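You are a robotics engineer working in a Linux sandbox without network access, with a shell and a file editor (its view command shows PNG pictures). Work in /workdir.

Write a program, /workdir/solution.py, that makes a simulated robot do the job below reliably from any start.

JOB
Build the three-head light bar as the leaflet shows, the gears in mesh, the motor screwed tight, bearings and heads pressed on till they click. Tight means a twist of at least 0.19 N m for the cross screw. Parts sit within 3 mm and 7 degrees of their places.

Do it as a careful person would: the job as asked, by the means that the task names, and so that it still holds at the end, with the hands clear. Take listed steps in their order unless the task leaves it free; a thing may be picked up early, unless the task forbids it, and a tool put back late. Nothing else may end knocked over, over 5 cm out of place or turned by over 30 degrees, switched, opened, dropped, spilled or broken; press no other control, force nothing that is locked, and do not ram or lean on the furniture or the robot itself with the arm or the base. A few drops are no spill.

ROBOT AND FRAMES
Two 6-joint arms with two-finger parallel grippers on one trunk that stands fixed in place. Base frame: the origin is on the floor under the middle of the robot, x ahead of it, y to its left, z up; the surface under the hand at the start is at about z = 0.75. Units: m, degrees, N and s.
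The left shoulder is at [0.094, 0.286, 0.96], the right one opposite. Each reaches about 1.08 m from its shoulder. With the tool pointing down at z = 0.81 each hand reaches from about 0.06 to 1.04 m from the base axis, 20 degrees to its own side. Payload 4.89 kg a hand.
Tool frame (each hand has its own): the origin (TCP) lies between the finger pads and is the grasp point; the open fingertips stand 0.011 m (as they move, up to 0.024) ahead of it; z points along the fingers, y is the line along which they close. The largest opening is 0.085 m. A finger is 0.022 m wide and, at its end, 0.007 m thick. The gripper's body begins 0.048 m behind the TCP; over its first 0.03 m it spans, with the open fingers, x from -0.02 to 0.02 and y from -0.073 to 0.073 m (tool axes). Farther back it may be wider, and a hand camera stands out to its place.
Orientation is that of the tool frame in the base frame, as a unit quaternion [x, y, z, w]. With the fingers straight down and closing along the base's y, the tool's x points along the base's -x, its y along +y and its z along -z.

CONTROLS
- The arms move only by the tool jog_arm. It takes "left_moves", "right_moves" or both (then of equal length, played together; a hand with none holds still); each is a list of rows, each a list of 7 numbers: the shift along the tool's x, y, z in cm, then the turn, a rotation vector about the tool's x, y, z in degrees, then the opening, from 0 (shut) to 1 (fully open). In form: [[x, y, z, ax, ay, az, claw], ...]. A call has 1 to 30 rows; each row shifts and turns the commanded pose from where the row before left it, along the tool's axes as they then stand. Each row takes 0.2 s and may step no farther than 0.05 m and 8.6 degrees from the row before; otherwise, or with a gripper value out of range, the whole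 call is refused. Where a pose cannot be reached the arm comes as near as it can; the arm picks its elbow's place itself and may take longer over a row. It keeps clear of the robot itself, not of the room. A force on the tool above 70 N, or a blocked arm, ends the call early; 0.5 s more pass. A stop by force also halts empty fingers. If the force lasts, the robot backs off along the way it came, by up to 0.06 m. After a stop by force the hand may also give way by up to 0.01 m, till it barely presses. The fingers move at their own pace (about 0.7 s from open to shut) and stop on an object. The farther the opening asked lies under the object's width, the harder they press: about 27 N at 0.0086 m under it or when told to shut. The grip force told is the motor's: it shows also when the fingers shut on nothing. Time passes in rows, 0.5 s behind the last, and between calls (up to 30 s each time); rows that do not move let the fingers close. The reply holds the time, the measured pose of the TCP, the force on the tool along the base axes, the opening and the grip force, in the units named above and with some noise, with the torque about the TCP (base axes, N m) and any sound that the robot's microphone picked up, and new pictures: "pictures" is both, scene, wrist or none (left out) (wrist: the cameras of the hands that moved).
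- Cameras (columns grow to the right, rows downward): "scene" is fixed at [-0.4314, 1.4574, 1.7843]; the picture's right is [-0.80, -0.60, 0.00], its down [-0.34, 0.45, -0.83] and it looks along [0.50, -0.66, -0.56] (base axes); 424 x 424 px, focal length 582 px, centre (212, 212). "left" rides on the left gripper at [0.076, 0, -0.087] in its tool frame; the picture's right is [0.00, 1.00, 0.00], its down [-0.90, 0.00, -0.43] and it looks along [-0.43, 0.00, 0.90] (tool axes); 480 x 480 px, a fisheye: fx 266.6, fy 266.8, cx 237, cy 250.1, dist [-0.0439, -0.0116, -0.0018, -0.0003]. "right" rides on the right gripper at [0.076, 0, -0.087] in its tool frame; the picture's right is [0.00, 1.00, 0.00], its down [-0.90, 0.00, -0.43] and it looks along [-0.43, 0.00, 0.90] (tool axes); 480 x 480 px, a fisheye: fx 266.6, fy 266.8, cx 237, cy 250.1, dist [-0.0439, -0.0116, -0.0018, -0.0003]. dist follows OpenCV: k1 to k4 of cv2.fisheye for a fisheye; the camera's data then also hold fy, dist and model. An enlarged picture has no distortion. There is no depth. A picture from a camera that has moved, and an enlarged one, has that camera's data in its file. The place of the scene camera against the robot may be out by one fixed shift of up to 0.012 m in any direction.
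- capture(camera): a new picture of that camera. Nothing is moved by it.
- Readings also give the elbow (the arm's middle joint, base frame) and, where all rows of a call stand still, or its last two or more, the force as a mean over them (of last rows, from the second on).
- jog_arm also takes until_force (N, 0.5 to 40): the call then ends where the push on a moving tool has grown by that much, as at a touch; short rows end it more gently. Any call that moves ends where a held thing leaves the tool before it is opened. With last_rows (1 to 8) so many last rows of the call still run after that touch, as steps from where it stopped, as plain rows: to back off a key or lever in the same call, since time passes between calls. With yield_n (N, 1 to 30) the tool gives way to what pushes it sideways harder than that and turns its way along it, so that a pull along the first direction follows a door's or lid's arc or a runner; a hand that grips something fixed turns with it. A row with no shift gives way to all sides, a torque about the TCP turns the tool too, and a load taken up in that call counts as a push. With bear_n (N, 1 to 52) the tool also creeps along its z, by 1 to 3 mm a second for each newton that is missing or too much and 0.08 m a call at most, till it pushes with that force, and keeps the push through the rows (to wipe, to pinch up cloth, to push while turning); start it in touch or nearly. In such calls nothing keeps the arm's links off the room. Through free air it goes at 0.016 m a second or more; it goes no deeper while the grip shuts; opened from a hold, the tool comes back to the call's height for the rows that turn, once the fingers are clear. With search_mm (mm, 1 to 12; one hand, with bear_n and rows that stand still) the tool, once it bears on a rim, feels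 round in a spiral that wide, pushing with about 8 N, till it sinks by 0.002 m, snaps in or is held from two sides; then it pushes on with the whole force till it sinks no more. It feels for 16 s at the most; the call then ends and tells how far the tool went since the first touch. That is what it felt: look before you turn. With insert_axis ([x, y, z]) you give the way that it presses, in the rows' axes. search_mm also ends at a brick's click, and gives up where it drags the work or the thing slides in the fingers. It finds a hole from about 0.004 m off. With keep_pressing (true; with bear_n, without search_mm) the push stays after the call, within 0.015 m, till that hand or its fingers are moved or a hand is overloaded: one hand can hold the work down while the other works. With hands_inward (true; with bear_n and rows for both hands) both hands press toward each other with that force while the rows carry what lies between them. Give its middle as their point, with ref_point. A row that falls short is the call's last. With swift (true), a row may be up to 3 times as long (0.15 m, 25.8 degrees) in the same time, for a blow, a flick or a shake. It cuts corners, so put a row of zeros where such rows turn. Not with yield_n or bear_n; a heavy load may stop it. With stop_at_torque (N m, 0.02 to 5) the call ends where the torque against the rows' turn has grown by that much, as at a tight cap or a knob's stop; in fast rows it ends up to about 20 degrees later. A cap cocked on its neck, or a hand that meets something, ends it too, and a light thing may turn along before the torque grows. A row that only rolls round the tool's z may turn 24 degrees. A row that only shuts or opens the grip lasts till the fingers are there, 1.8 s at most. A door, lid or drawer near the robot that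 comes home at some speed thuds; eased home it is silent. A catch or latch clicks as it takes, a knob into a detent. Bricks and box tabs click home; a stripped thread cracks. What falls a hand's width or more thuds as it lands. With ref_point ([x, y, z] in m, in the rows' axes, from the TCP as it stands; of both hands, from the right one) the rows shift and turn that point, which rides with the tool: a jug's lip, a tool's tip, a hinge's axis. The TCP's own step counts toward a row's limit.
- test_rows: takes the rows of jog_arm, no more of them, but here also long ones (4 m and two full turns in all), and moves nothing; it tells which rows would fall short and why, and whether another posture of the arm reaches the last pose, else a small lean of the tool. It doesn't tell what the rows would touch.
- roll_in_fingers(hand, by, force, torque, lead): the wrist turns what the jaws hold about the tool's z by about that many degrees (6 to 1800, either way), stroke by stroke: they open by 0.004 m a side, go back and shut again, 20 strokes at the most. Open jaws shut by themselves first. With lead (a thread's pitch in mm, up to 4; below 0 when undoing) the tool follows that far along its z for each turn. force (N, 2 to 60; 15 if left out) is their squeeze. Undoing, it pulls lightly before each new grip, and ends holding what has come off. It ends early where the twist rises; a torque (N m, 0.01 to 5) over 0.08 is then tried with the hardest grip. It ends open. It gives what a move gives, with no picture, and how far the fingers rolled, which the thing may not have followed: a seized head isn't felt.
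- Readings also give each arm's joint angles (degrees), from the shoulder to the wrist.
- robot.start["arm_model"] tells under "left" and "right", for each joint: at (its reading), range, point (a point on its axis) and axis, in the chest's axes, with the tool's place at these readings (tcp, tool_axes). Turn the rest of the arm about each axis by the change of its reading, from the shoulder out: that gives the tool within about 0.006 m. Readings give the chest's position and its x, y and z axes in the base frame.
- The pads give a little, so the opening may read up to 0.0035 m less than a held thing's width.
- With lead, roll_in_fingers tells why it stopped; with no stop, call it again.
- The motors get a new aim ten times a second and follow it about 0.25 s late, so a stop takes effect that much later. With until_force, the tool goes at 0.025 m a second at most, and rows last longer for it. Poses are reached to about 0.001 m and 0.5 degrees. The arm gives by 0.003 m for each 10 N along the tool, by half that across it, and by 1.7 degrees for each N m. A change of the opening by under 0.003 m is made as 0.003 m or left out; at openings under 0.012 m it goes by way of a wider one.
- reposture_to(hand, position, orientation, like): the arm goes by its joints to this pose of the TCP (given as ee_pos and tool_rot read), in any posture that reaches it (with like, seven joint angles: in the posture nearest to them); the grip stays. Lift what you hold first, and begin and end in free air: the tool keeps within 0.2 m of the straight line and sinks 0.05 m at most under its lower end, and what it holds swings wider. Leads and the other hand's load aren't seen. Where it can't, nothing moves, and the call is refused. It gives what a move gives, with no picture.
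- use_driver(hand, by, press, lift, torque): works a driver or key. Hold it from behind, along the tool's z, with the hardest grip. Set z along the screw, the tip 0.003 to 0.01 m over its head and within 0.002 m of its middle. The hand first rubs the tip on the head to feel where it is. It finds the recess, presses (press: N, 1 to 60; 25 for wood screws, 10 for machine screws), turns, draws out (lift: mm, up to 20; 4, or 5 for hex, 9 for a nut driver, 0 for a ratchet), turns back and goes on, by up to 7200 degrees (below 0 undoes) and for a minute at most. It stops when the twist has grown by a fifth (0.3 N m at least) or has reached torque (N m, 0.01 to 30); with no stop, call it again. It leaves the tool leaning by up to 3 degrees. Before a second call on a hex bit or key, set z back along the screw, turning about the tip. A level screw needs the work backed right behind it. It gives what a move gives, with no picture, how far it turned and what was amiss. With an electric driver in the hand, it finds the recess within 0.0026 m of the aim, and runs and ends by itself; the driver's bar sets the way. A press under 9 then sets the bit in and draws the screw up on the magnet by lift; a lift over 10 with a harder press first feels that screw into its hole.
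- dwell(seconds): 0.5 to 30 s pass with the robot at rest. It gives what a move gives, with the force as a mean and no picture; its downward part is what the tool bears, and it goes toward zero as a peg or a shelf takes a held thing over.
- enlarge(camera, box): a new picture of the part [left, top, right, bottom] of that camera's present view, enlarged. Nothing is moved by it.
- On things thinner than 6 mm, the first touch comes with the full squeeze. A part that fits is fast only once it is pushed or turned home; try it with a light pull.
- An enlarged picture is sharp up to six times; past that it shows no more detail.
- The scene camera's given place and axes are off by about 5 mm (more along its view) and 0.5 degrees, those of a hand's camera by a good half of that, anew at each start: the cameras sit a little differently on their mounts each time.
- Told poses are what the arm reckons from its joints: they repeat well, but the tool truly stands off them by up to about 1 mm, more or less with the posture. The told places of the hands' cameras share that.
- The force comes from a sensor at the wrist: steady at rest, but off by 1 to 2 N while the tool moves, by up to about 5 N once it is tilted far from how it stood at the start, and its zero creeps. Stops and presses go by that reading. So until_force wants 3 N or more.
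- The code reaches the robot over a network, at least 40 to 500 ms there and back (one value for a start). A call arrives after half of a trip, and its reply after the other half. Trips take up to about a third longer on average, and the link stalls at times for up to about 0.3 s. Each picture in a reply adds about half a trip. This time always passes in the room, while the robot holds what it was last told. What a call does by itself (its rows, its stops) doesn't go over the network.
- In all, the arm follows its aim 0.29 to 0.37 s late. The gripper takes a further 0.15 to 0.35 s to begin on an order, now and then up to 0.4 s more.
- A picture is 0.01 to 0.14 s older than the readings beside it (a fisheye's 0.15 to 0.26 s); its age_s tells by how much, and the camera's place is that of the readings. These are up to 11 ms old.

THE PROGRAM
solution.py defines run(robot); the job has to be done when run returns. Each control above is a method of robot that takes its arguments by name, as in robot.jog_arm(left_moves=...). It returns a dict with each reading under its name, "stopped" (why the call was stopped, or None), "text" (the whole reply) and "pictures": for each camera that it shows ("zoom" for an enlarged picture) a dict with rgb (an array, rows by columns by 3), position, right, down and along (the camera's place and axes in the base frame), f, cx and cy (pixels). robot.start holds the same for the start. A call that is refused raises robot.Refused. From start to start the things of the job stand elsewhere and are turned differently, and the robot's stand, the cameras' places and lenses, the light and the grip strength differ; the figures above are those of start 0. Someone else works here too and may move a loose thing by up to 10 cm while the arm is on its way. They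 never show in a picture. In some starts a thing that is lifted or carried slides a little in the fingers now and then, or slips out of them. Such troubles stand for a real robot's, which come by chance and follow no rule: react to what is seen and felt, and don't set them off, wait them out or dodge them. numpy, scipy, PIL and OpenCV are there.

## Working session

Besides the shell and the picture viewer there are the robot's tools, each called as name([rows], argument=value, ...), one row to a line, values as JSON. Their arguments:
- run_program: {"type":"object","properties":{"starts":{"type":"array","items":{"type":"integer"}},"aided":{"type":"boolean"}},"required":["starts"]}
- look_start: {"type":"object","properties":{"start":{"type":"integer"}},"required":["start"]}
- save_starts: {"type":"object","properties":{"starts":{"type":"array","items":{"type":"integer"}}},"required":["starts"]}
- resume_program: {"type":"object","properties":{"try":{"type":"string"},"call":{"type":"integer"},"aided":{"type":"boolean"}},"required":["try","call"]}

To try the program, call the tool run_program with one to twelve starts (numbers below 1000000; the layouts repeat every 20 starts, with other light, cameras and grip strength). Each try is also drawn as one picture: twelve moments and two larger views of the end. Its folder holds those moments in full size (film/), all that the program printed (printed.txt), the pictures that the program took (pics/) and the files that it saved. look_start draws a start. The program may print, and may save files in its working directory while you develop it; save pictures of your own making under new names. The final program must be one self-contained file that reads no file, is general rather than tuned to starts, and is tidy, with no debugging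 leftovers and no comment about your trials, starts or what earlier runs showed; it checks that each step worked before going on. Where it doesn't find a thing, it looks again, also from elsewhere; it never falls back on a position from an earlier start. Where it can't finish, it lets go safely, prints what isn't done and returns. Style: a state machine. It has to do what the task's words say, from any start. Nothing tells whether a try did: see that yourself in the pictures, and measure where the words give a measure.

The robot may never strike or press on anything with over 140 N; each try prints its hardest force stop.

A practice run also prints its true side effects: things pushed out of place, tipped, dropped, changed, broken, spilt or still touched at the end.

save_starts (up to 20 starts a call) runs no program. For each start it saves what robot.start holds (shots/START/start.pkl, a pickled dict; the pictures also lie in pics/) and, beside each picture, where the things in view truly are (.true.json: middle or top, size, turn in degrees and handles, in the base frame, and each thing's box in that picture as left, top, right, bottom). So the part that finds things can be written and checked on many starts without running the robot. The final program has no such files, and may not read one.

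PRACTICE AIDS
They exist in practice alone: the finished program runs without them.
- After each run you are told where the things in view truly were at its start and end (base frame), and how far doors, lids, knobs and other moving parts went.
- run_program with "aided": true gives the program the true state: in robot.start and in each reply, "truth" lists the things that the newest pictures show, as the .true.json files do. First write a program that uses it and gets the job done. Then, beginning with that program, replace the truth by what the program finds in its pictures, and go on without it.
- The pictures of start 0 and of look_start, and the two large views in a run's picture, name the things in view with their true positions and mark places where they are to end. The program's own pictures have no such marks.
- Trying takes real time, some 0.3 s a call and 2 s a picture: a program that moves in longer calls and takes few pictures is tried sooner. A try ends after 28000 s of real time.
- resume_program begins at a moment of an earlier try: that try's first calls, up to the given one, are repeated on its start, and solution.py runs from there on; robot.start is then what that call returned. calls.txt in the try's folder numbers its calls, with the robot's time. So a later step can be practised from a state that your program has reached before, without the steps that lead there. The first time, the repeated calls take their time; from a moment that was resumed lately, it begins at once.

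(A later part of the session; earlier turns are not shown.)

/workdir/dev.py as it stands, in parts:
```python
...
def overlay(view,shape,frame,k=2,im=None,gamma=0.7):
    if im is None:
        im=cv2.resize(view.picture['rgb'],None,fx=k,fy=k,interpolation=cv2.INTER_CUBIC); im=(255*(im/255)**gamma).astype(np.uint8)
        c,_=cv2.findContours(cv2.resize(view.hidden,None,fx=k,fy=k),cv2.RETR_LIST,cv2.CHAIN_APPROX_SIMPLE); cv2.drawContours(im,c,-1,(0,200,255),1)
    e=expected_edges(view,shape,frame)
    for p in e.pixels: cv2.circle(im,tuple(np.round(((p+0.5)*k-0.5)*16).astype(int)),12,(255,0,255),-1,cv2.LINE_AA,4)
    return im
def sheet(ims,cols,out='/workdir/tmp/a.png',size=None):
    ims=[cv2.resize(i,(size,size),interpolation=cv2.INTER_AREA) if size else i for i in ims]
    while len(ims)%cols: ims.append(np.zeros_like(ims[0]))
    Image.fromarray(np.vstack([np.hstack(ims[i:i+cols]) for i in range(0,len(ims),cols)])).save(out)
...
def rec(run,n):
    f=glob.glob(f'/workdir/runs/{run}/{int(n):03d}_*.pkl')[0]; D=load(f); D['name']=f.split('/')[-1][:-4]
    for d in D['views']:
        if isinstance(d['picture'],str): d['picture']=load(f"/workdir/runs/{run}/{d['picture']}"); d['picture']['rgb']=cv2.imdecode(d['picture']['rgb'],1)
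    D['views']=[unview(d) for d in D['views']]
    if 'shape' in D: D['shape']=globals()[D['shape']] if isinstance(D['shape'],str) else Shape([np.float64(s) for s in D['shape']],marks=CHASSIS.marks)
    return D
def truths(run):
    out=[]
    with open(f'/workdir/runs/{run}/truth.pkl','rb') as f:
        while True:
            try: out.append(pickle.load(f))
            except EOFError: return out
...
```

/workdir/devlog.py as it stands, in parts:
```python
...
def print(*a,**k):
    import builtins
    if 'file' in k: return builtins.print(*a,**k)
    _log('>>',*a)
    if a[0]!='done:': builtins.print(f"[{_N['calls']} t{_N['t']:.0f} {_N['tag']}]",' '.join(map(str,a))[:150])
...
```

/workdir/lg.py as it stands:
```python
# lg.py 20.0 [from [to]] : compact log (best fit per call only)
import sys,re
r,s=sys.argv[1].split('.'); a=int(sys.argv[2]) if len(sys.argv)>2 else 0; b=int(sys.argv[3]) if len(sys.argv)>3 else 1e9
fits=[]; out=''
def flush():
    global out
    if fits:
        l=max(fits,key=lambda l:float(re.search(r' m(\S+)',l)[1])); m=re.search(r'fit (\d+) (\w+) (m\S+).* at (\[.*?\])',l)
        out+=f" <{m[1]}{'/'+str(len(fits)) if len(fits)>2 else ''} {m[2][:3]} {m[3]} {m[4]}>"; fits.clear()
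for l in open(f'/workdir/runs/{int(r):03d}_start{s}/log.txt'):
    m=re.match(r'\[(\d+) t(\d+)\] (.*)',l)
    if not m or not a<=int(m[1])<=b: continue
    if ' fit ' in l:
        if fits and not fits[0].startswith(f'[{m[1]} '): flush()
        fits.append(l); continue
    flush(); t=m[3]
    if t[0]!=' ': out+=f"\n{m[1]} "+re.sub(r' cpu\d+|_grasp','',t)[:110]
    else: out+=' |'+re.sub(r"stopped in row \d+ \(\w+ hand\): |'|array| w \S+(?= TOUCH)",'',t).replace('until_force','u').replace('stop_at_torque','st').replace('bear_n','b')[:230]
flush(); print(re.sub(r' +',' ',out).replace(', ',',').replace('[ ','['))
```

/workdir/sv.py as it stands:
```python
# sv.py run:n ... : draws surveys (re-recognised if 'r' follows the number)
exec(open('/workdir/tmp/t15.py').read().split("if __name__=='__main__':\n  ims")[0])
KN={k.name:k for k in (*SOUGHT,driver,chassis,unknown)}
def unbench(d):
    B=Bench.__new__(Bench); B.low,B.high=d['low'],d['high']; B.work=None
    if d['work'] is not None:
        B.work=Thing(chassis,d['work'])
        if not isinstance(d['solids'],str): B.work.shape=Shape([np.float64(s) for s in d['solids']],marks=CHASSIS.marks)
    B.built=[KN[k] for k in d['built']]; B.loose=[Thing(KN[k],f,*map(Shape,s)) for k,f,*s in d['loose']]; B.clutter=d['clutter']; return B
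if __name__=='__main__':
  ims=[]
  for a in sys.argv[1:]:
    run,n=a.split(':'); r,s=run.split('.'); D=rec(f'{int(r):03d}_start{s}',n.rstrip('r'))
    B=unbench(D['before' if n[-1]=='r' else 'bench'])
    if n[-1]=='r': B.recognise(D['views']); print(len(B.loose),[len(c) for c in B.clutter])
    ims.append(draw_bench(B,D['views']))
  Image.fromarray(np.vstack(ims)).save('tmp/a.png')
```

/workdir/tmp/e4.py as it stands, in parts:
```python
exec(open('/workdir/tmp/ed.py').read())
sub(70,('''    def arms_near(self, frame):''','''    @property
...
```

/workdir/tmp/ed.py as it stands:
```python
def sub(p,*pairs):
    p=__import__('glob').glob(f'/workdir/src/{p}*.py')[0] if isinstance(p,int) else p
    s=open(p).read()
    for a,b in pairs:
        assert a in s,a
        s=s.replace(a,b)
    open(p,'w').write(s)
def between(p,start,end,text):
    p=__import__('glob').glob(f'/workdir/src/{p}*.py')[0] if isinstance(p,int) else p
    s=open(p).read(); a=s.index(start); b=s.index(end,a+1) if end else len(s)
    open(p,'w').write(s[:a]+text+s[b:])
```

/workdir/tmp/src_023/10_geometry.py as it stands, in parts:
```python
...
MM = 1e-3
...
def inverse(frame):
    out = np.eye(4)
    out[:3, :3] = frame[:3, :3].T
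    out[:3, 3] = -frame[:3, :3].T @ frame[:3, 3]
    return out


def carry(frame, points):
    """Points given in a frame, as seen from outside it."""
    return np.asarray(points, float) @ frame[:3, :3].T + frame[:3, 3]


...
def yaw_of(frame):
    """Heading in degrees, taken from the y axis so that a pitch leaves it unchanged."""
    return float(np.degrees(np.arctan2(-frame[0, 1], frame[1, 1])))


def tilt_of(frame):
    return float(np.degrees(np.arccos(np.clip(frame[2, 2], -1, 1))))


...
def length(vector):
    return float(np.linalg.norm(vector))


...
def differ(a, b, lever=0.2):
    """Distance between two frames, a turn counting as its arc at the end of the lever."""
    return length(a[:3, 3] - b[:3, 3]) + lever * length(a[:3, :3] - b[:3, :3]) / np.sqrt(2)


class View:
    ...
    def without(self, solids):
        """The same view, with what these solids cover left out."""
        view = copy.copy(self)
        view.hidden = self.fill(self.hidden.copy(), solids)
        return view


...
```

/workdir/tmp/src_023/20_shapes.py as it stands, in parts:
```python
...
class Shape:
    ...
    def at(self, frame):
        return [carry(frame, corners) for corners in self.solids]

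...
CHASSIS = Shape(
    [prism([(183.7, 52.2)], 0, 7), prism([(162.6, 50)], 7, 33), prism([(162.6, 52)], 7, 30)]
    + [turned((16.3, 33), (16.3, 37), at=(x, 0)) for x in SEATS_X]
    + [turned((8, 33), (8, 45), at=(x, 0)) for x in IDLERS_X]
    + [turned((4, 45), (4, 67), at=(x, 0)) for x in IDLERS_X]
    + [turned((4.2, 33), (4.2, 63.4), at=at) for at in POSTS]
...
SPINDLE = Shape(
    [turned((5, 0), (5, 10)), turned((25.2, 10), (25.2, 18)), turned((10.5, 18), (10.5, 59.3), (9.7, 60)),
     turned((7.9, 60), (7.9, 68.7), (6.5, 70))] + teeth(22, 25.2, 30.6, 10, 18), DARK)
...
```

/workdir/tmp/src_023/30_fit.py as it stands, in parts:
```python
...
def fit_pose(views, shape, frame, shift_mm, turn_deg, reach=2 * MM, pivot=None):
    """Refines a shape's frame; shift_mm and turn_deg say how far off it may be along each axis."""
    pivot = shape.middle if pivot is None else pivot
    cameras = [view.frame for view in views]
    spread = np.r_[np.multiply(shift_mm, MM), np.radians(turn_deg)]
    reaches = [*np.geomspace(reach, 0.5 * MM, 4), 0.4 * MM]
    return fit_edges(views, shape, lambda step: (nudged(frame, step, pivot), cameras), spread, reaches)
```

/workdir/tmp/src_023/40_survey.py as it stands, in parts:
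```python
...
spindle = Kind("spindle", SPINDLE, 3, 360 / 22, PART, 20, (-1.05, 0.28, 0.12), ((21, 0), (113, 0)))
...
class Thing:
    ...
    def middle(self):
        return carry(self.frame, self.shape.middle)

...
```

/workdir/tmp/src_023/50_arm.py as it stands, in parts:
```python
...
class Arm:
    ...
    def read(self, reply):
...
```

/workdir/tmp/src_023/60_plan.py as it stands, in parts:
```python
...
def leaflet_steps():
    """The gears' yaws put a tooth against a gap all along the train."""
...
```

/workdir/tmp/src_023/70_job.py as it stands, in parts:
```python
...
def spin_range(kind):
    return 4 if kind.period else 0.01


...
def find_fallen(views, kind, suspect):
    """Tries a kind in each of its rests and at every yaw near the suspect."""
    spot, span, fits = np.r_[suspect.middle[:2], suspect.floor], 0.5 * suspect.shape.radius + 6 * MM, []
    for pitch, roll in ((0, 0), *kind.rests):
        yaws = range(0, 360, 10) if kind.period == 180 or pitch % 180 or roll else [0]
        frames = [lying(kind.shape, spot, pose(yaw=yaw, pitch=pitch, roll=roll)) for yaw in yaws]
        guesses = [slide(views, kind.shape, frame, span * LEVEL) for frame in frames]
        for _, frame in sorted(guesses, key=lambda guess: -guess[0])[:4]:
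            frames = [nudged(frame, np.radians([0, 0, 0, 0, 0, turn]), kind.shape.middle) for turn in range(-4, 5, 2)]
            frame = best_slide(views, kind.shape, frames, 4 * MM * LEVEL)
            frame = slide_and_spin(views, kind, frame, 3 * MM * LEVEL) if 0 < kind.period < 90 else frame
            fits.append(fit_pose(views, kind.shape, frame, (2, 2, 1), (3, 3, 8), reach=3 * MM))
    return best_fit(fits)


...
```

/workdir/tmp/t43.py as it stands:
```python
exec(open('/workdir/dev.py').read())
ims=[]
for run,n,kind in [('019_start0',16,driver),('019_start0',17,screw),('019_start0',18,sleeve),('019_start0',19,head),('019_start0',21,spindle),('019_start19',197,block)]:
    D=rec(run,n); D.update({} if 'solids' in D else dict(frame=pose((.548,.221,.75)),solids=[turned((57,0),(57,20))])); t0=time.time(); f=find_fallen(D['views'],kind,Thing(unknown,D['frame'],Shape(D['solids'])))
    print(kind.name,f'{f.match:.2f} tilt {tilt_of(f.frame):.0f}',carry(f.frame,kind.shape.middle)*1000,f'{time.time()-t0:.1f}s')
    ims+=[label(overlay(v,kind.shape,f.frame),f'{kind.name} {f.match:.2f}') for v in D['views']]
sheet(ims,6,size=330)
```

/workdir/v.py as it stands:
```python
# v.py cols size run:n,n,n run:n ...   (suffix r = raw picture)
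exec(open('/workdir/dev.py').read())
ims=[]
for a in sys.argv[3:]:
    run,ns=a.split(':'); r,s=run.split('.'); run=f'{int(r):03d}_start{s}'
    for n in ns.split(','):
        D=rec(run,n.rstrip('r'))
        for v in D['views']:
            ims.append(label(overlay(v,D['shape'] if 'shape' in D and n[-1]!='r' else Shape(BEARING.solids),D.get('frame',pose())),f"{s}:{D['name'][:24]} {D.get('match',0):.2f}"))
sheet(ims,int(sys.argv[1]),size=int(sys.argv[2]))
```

View /workdir/tmp/a.png

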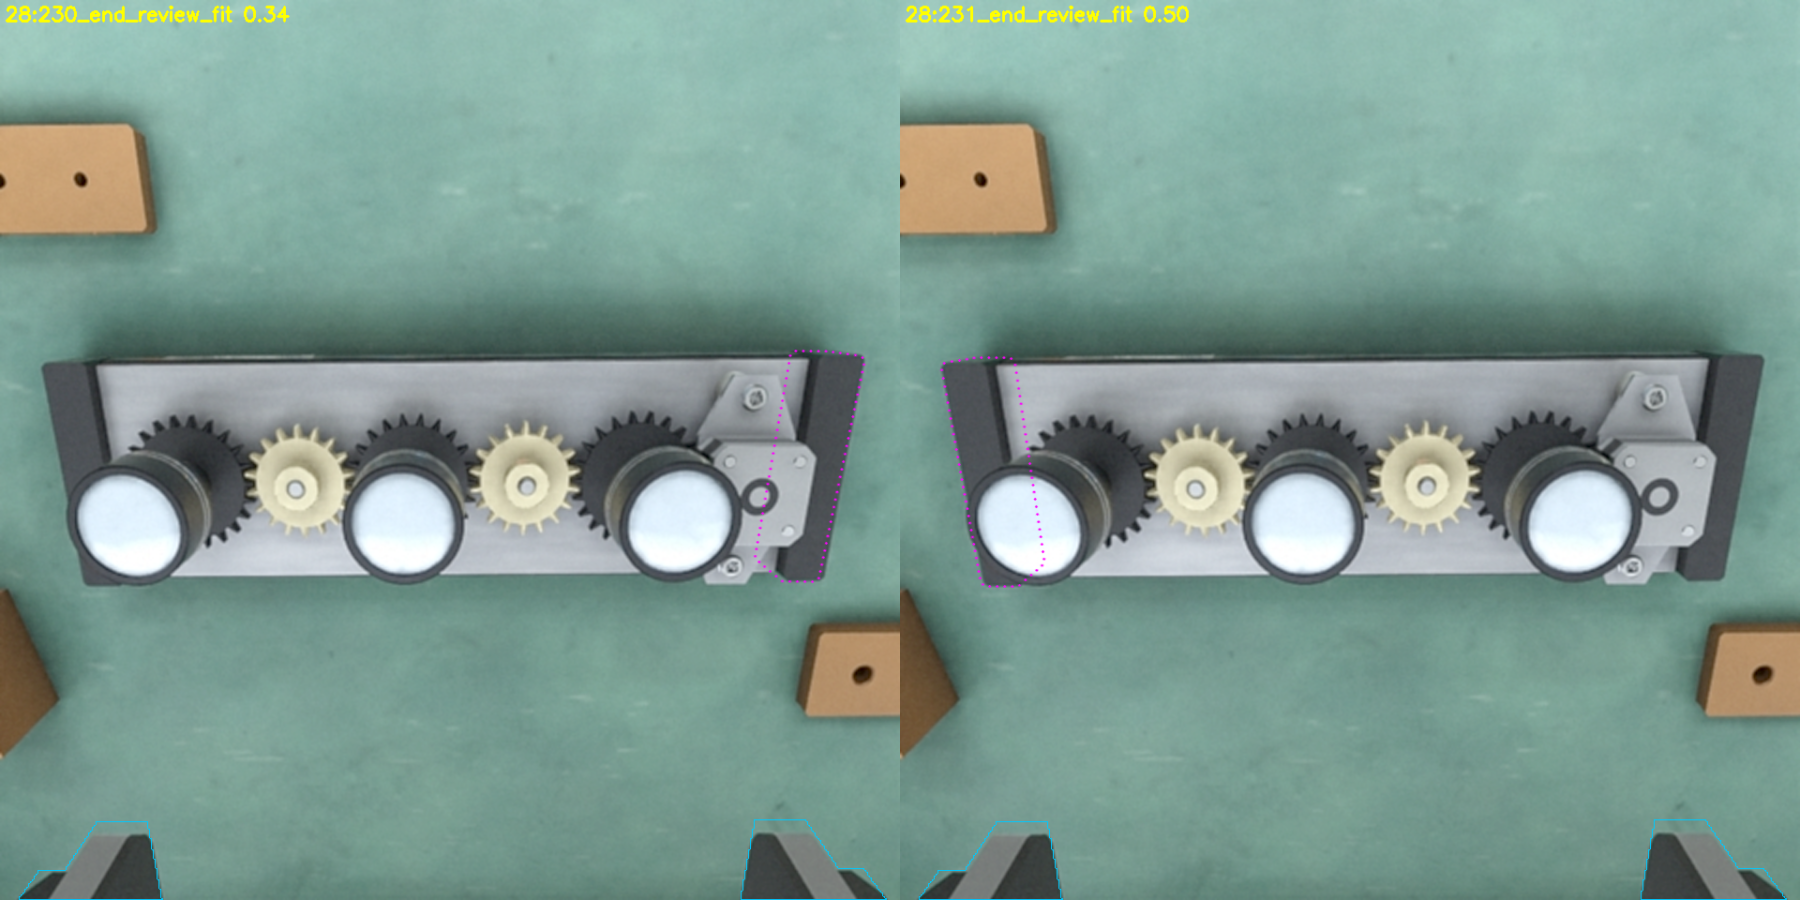

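```bash
cd /workdir && cat > tmp/t50.py <<'E'
exec(open('/workdir/dev.py').read())
for s in range(28,35):
    run=f'023_start{s}'; fs=sorted(glob.glob(f'runs/{run}/*_end_review_fit.pkl')); out=[]
    D=rec(run,fs[0].split('/')[-1][:3]); steps=[st for st in leaflet_steps() if st.kind is not driver]
    W=D['prior']@inverse([st for st in steps if st.kind is head][0].place)
    work=Thing(chassis,W,Shape(CHASSIS.solids+sum([st.kind.shape.at(st.place) for st in steps],[])))
    for st in steps[-5:]:
        part=Thing(st.kind,W@st.place)
        v=D['views'][0].without([so for so in work.solids if so[:,2].max()>part.middle[2] and length(so.mean(0)-part.middle)>.01])
        f=fit_pose([v],part.shape,part.frame,(1,1,.5),(.5,.5,spin_range(part.kind))); out.append(f'{f.match:.2f}/{differ(f.frame,part.frame,0)*1000:.1f}')
    print(s,out)
E
python3 tmp/t50.py; python3 lg.py 23.5 | head -80; python3 v.py 3 600 23.5:17,25
```

```text
28 ['0.78/1.1', '0.87/0.7', '0.69/0.4', '0.44/0.3', '0.68/0.3']
29 ['0.79/0.7', '0.84/0.5', '0.72/0.4', '0.72/0.8', '0.81/0.3']
30 ['0.78/1.0', '0.84/0.3', '0.68/0.5', '0.84/0.5', '0.73/0.1']
31 ['0.76/0.3', '0.83/0.3', '0.69/0.5', '0.47/0.2', '0.91/0.1']
32 ['0.77/0.8', '0.86/0.6', '0.69/0.2', '0.77/0.7', '0.82/0.1']
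33 ['0.81/0.2', '0.89/0.3', '0.67/0.6', '0.92/0.2', '0.80/0.4']
34 ['0.74/0.7', '0.84/0.5', '0.69/0.2', '0.79/0.6', '0.70/0.2']

0 SURVEY bearing 1 | bench 001 22 + 0 clutter [4245,3901] []
38 CALIBRATE bearing 1 | cal 002 4 m0.92 [2.61 2.79 0.01 -0.01 0. 0.96 1.55 1.66 1.37 -0.91 2.94 -0.86] | cal 003 4 m0.77 [-0.19 0.05 0.06 -0. 0. 4.24 1.55 0.47 4.28 0.22 5.09 -3.17] | bench 004 22 + 0 clutter [4251,3941] []
57 CHOOSE spindle 1
57 FETCH spindle 1 left final merit6.0 yaw10 tilt0 <005 SPI m0.89 [377.4 485.9 750. ]> | {u: 6} [377.4 485.3 803.6] F [0.1,-0.3,0.6] w 0.0333
67 dropped spindle [582. 602. 750.]
67 SURVEY bearing 1 | bench 006 23 + 0 clutter [4277,3973] [(11,([584.,596.])),(27,([608.,575.]))]
104 CHOOSE bearing 1
104 FETCH bearing 1 left final merit6.0 yaw60 tilt0 <007 BEA m0.99 [694.7 334.4 750.1]> | {u: 6} [694.8 335. 776.3] F [-0.3,0.2,0.6] w 0.0385
114 ALIGN bearing 1 <008 BEA m0.94 [-1.1 -0.2 -26.3]> <010 CHA m0.82 [484.5 96.1 750. ]>
117 SEAT bearing 1 | {u: 5} [481.8 181.3 811. ] F [-0.3,-0.1,0.5] w 0.0253 TOUCH
120 PRESS bearing 1 | {u: 4} [481.9 181.4 820.7] F [-0.1,0.4,1.3] w 0.0132 TOUCH | {b: 20} [481.9 181.3 820.3] F [-3.67,1.3,16.74] w 0.0135 | {b: 27} [482. 180.4 819.3] F [-5.75,1.19,24.91] w 0.014 heard: snap
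128 CHECK bearing 1 <011 BEA m0.89 [480.7 181.1 783.4]>
129 >> done: bearing 1 (it clicked)
129 CHOOSE spindle 1
129 SEARCH spindle 1 <017/9 SPI m0.30 [575.4 603.1 785.5]> <025/9 SPI m0.08 [600.7 585.4 752.3]> <035/9 SPI m0.06 [429.1 180.2 820.3]> <044/9 SPI m0.09 [429.2 86.6 817.6]> <054/9 SPI m0.08 [433.6 15.4 817.5]>
163 CHOOSE spindle 1
163 FETCH spindle 1 left final merit6.0 yaw60 tilt0 <057 SPI m0.88 [515.7 378.3 750.1]> | {u: 6} [515.7 378.1 803.1] F [-0.3,-0.6,1.0] w 0.0333
173 ALIGN spindle 1 <059 SPI m0.87 [0.3 0.2 -52.7]> <060 wor m0.95 [484.6 96.1 750.1]>
176 SEAT spindle 1 | {u: 5} [480.4 181.2 838.4] F [-0.4,0.2,1.0] w 0.0208 TOUCH
183 CHECK spindle 1 <061 SPI m0.97 [480.4 181.3 785.3]>
184 >> done: spindle 1 
184 REVIEW <062/5 HEA m0.08 [480.9 181. 845.1]>
186 >> Not done: head 1,head 2,head 3,end block 1,end block 2
```

View /workdir/tmp/a.png

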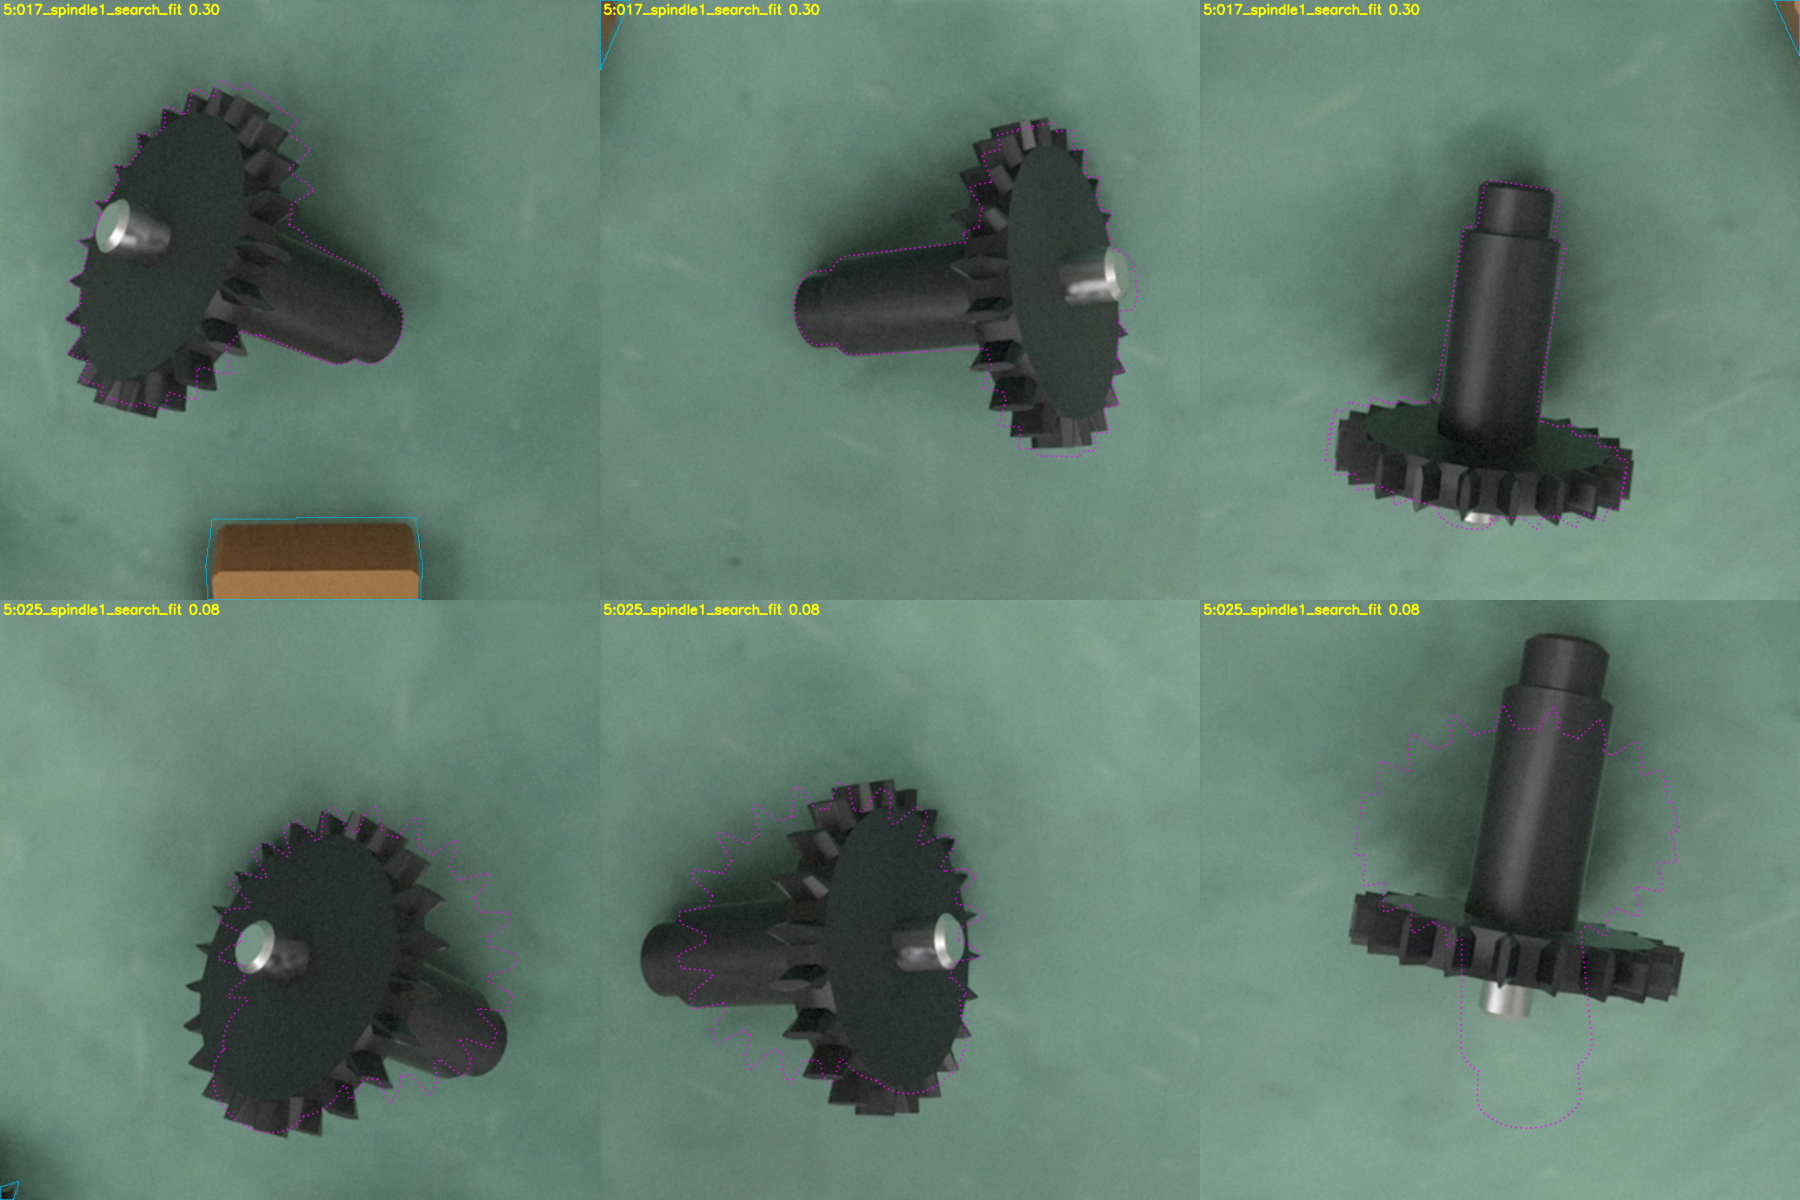

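```bash
cd /workdir && cat > tmp/e1.py <<'E'
exec(open('/workdir/tmp/ed.py').read())
sub(70,("""    spot, span, fits = np.r_[suspect.middle[:2], suspect.floor], 0.5 * suspect.shape.radius + 6 * MM, []
""","""    spot, fits = np.r_[suspect.middle[:2], suspect.floor], []
    span = 0.5 * max(suspect.shape.radius, kind.shape.reach) + 6 * MM
"""))
E
python3 tmp/e1.py; cat > tmp/t51.py <<'E'
exec(open('/workdir/dev.py').read())
ims=[]
S=rec('023_start5',6)['bench']['loose']; U=[Thing(unknown,l[1],Shape(l[2])) for l in S if l[0].startswith('unk')]
for n in (17,25):
  D=rec('023_start5',n)
  for u in U:
    t0=time.time(); f=find_fallen(D['views'],spindle,u)
    print(n,u.middle,u.shape.radius,f'{f.match:.2f} tilt {tilt_of(f.frame):.0f}',carry(f.frame,spindle.shape.middle)*1000,f'{time.time()-t0:.1f}s')
E
python3 tmp/t51.py; python3 tmp/t43.py; python3 sv.py 23.5:6
```

```text
17 [0.584 0.596 0.757] 0.008754119909197604 0.30 tilt 113 [599.681 582.018 771.516] 15.5s
17 [0.608 0.575 0.763] 0.02367511006532148 0.29 tilt 113 [599.68  582.017 771.531] 13.6s
25 [0.584 0.596 0.757] 0.008754119909197604 0.57 tilt 114 [599.258 581.543 771.489] 13.3s
25 [0.608 0.575 0.763] 0.02367511006532148 0.56 tilt 114 [599.247 581.486 771.512] 14.3s
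driver 0.79 tilt 87 [ 714.285 -292.439  763.568] 3.8s
screw 0.56 tilt 78 [ 486.981 -207.111  754.133] 4.1s
sleeve 0.84 tilt 90 [ 714.01  -180.942  758.517] 3.8s
head 0.68 tilt 90 [430.77  -89.478 773.383] 6.1s
spindle 0.83 tilt 20 [755.655 810.333 784.606] 14.5s
end block 0.85 tilt 91 [547.822 220.677 760.167] 9.7s
```

View /workdir/tmp/a.png

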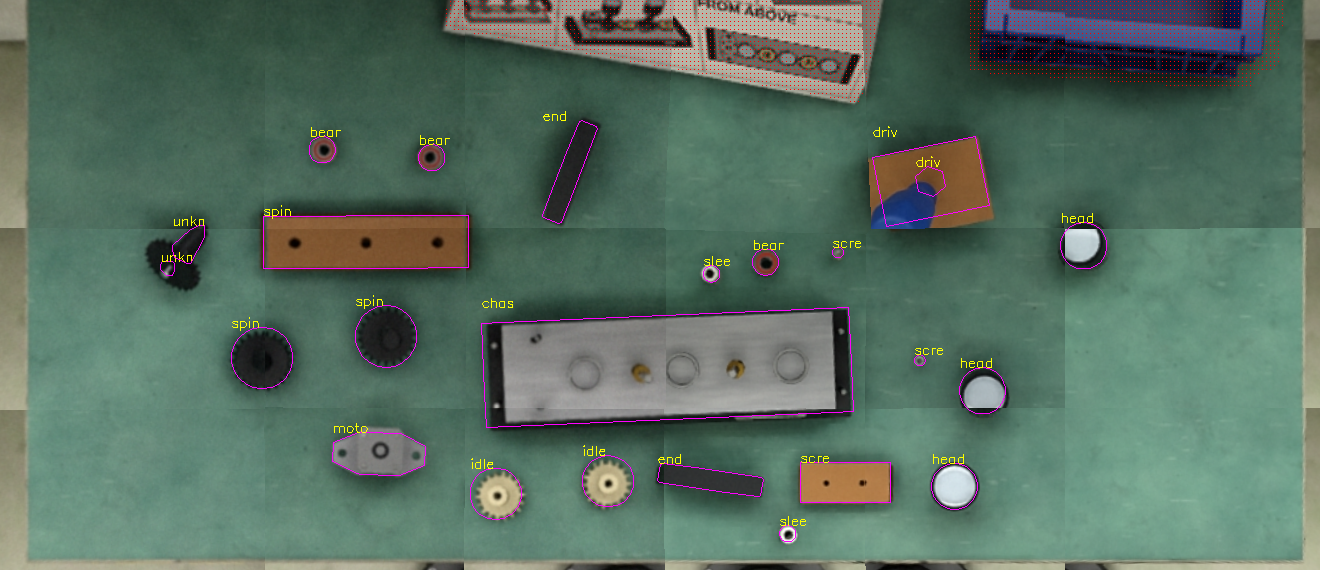

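```bash
cd /workdir && cat > tmp/t52.py <<'E'
exec(open('/workdir/dev.py').read())
ims=[]
S=rec('023_start5',6)['bench']['loose']; U=[Thing(unknown,l[1],Shape(l[2])) for l in S if l[0].startswith('unk')]
D=rec('023_start5',25); f=find_fallen(D['views'],spindle,U[1]); print(f.match,yaw_of(f.frame))
for n in (25,17):
    D=rec('023_start5',n); g=f
    for k in range(3):
        g=fit_pose(D['views'],SPINDLE,g.frame,(2,2,1),(3,3,8),reach=3*MM); print(n,g.match,g.step*1000)
    ims+=[overlay(v,SPINDLE,g.frame) for v in D['views']]
    for v in D['views']:
        h=fit_pose([v],SPINDLE,g.frame,(2,2,1),(3,3,8),reach=3*MM); print('  single',h.match,h.step*1000)
sheet(ims,3,size=600)
for c,t,_,T in truths('023_start5'):
    if 120<c<150: print(c,t,[(x['name'],x.get('middle')) for x in (T if isinstance(T,list) else []) if 'spindle' in x['name']][:3])
E
python3 tmp/t52.py
```

```text
0.564972041507014 -34.665877110926985
25 0.5619402656968593 [-0.     0.002 -0.001  0.078  0.08   0.009]
25 0.5619816585551716 [-0.001  0.001 -0.001  0.012  0.004  0.013]
25 0.5619815922413705 [ 0.     0.    -0.     0.003  0.     0.012]
  single 0.8474349200881153 [-0.065 -0.126 -0.232 -0.862 -0.616  2.828]
  single 0.7873251831578028 [ 0.403 -0.213 -0.184 -2.872  1.312 -1.973]
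  single 0.5296809452261075 [ 0.033  0.278 -0.282 -2.283 -3.278  1.594]
17 0.4915398851112375 [ 0.1   -0.392  0.043  2.299 -2.304 -0.117]
17 0.48870235338465906 [ 0.001 -0.001 -0.001  0.038 -0.121  0.024]
17 0.4886455726194191 [ 0.002 -0.001  0.001 -0.013  0.067  0.02 ]
  single 0.8463610933943401 [-0.435 -0.032 -0.209  0.983  8.052  0.798]
  single 0.7111509245994853 [ 0.219  0.031 -0.171 -0.648  6.837  2.929]
  single 0.6227388291173169 [ 0.016  0.601 -0.364 -5.96  -2.776  1.698]
121 295.8 [('geared spindle', None), ('geared spindle', None), ('geared spindle', None)]
122 296.7 [('geared spindle', None), ('geared spindle', None), ('geared spindle', None)]
123 298.5 [('geared spindle', None), ('geared spindle', None), ('geared spindle', None)]
124 300.1 [('geared spindle', None), ('geared spindle', None), ('geared spindle', None)]
125 301.7 [('geared spindle', None), ('geared spindle', None), ('geared spindle', None)]
126 303.2 [('geared spindle', None), ('geared spindle', None), ('geared spindle', None)]
127 304.8 [('geared spindle', None), ('geared spindle', None), ('geared spindle', None)]
128 306.7 [('geared spindle', None), ('geared spindle', None), ('geared spindle', None)]
129 306.7 [('geared spindle', None), ('geared spindle', None), ('geared spindle', None)]
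130 312.0 [('geared spindle', None), ('geared spindle', None), ('geared spindle', None)]
131 312.0 [('geared spindle', None), ('geared spindle', None), ('geared spindle', None)]
132 317.2 [('geared spindle', None), ('geared spindle', None), ('geared spindle', None)]
133 317.2 [('geared spindle', None), ('geared spindle', None), ('geared spindle', None)]
134 322.7 [('geared spindle', None), ('geared spindle', None), ('geared spindle', None)]
135 322.7 [('geared spindle', None), ('geared spindle', None), ('geared spindle', None)]
136 343.6 [('geared spindle', None), ('geared spindle', None), ('geared spindle', None)]
137 345.8 [('geared spindle', None), ('geared spindle', None), ('geared spindle', None)]
138 345.8 [('geared spindle', None), ('geared spindle', None), ('geared spindle', None)]
139 351.1 [('geared spindle', None), ('geared spindle', None), ('geared spindle', None)]
140 351.1 [('geared spindle', None), ('geared spindle', None), ('geared spindle', None)]
141 356.6 [('geared spindle', None), ('geared spindle', None), ('geared spindle', None)]
142 356.6 [('geared spindle', None), ('geared spindle', None), ('geared spindle', None)]
143 378.1 [('geared spindle', None), ('geared spindle', None), ('geared spindle', None)]
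144 381.4 [('geared spindle', None), ('geared spindle', None), ('geared spindle', None)]
145 381.4 [('geared spindle', None), ('geared spindle', None), ('geared spindle', None)]
146 386.8 [('geared spindle', None), ('geared spindle', None), ('geared spindle', None)]
147 386.8 [('geared spindle', None), ('geared spindle', None), ('geared spindle', None)]
148 392.3 [('geared spindle', None), ('geared spindle', None), ('geared spindle', None)]
149 392.3 [('geared spindle', None), ('geared spindle', None), ('geared spindle', None)]
```

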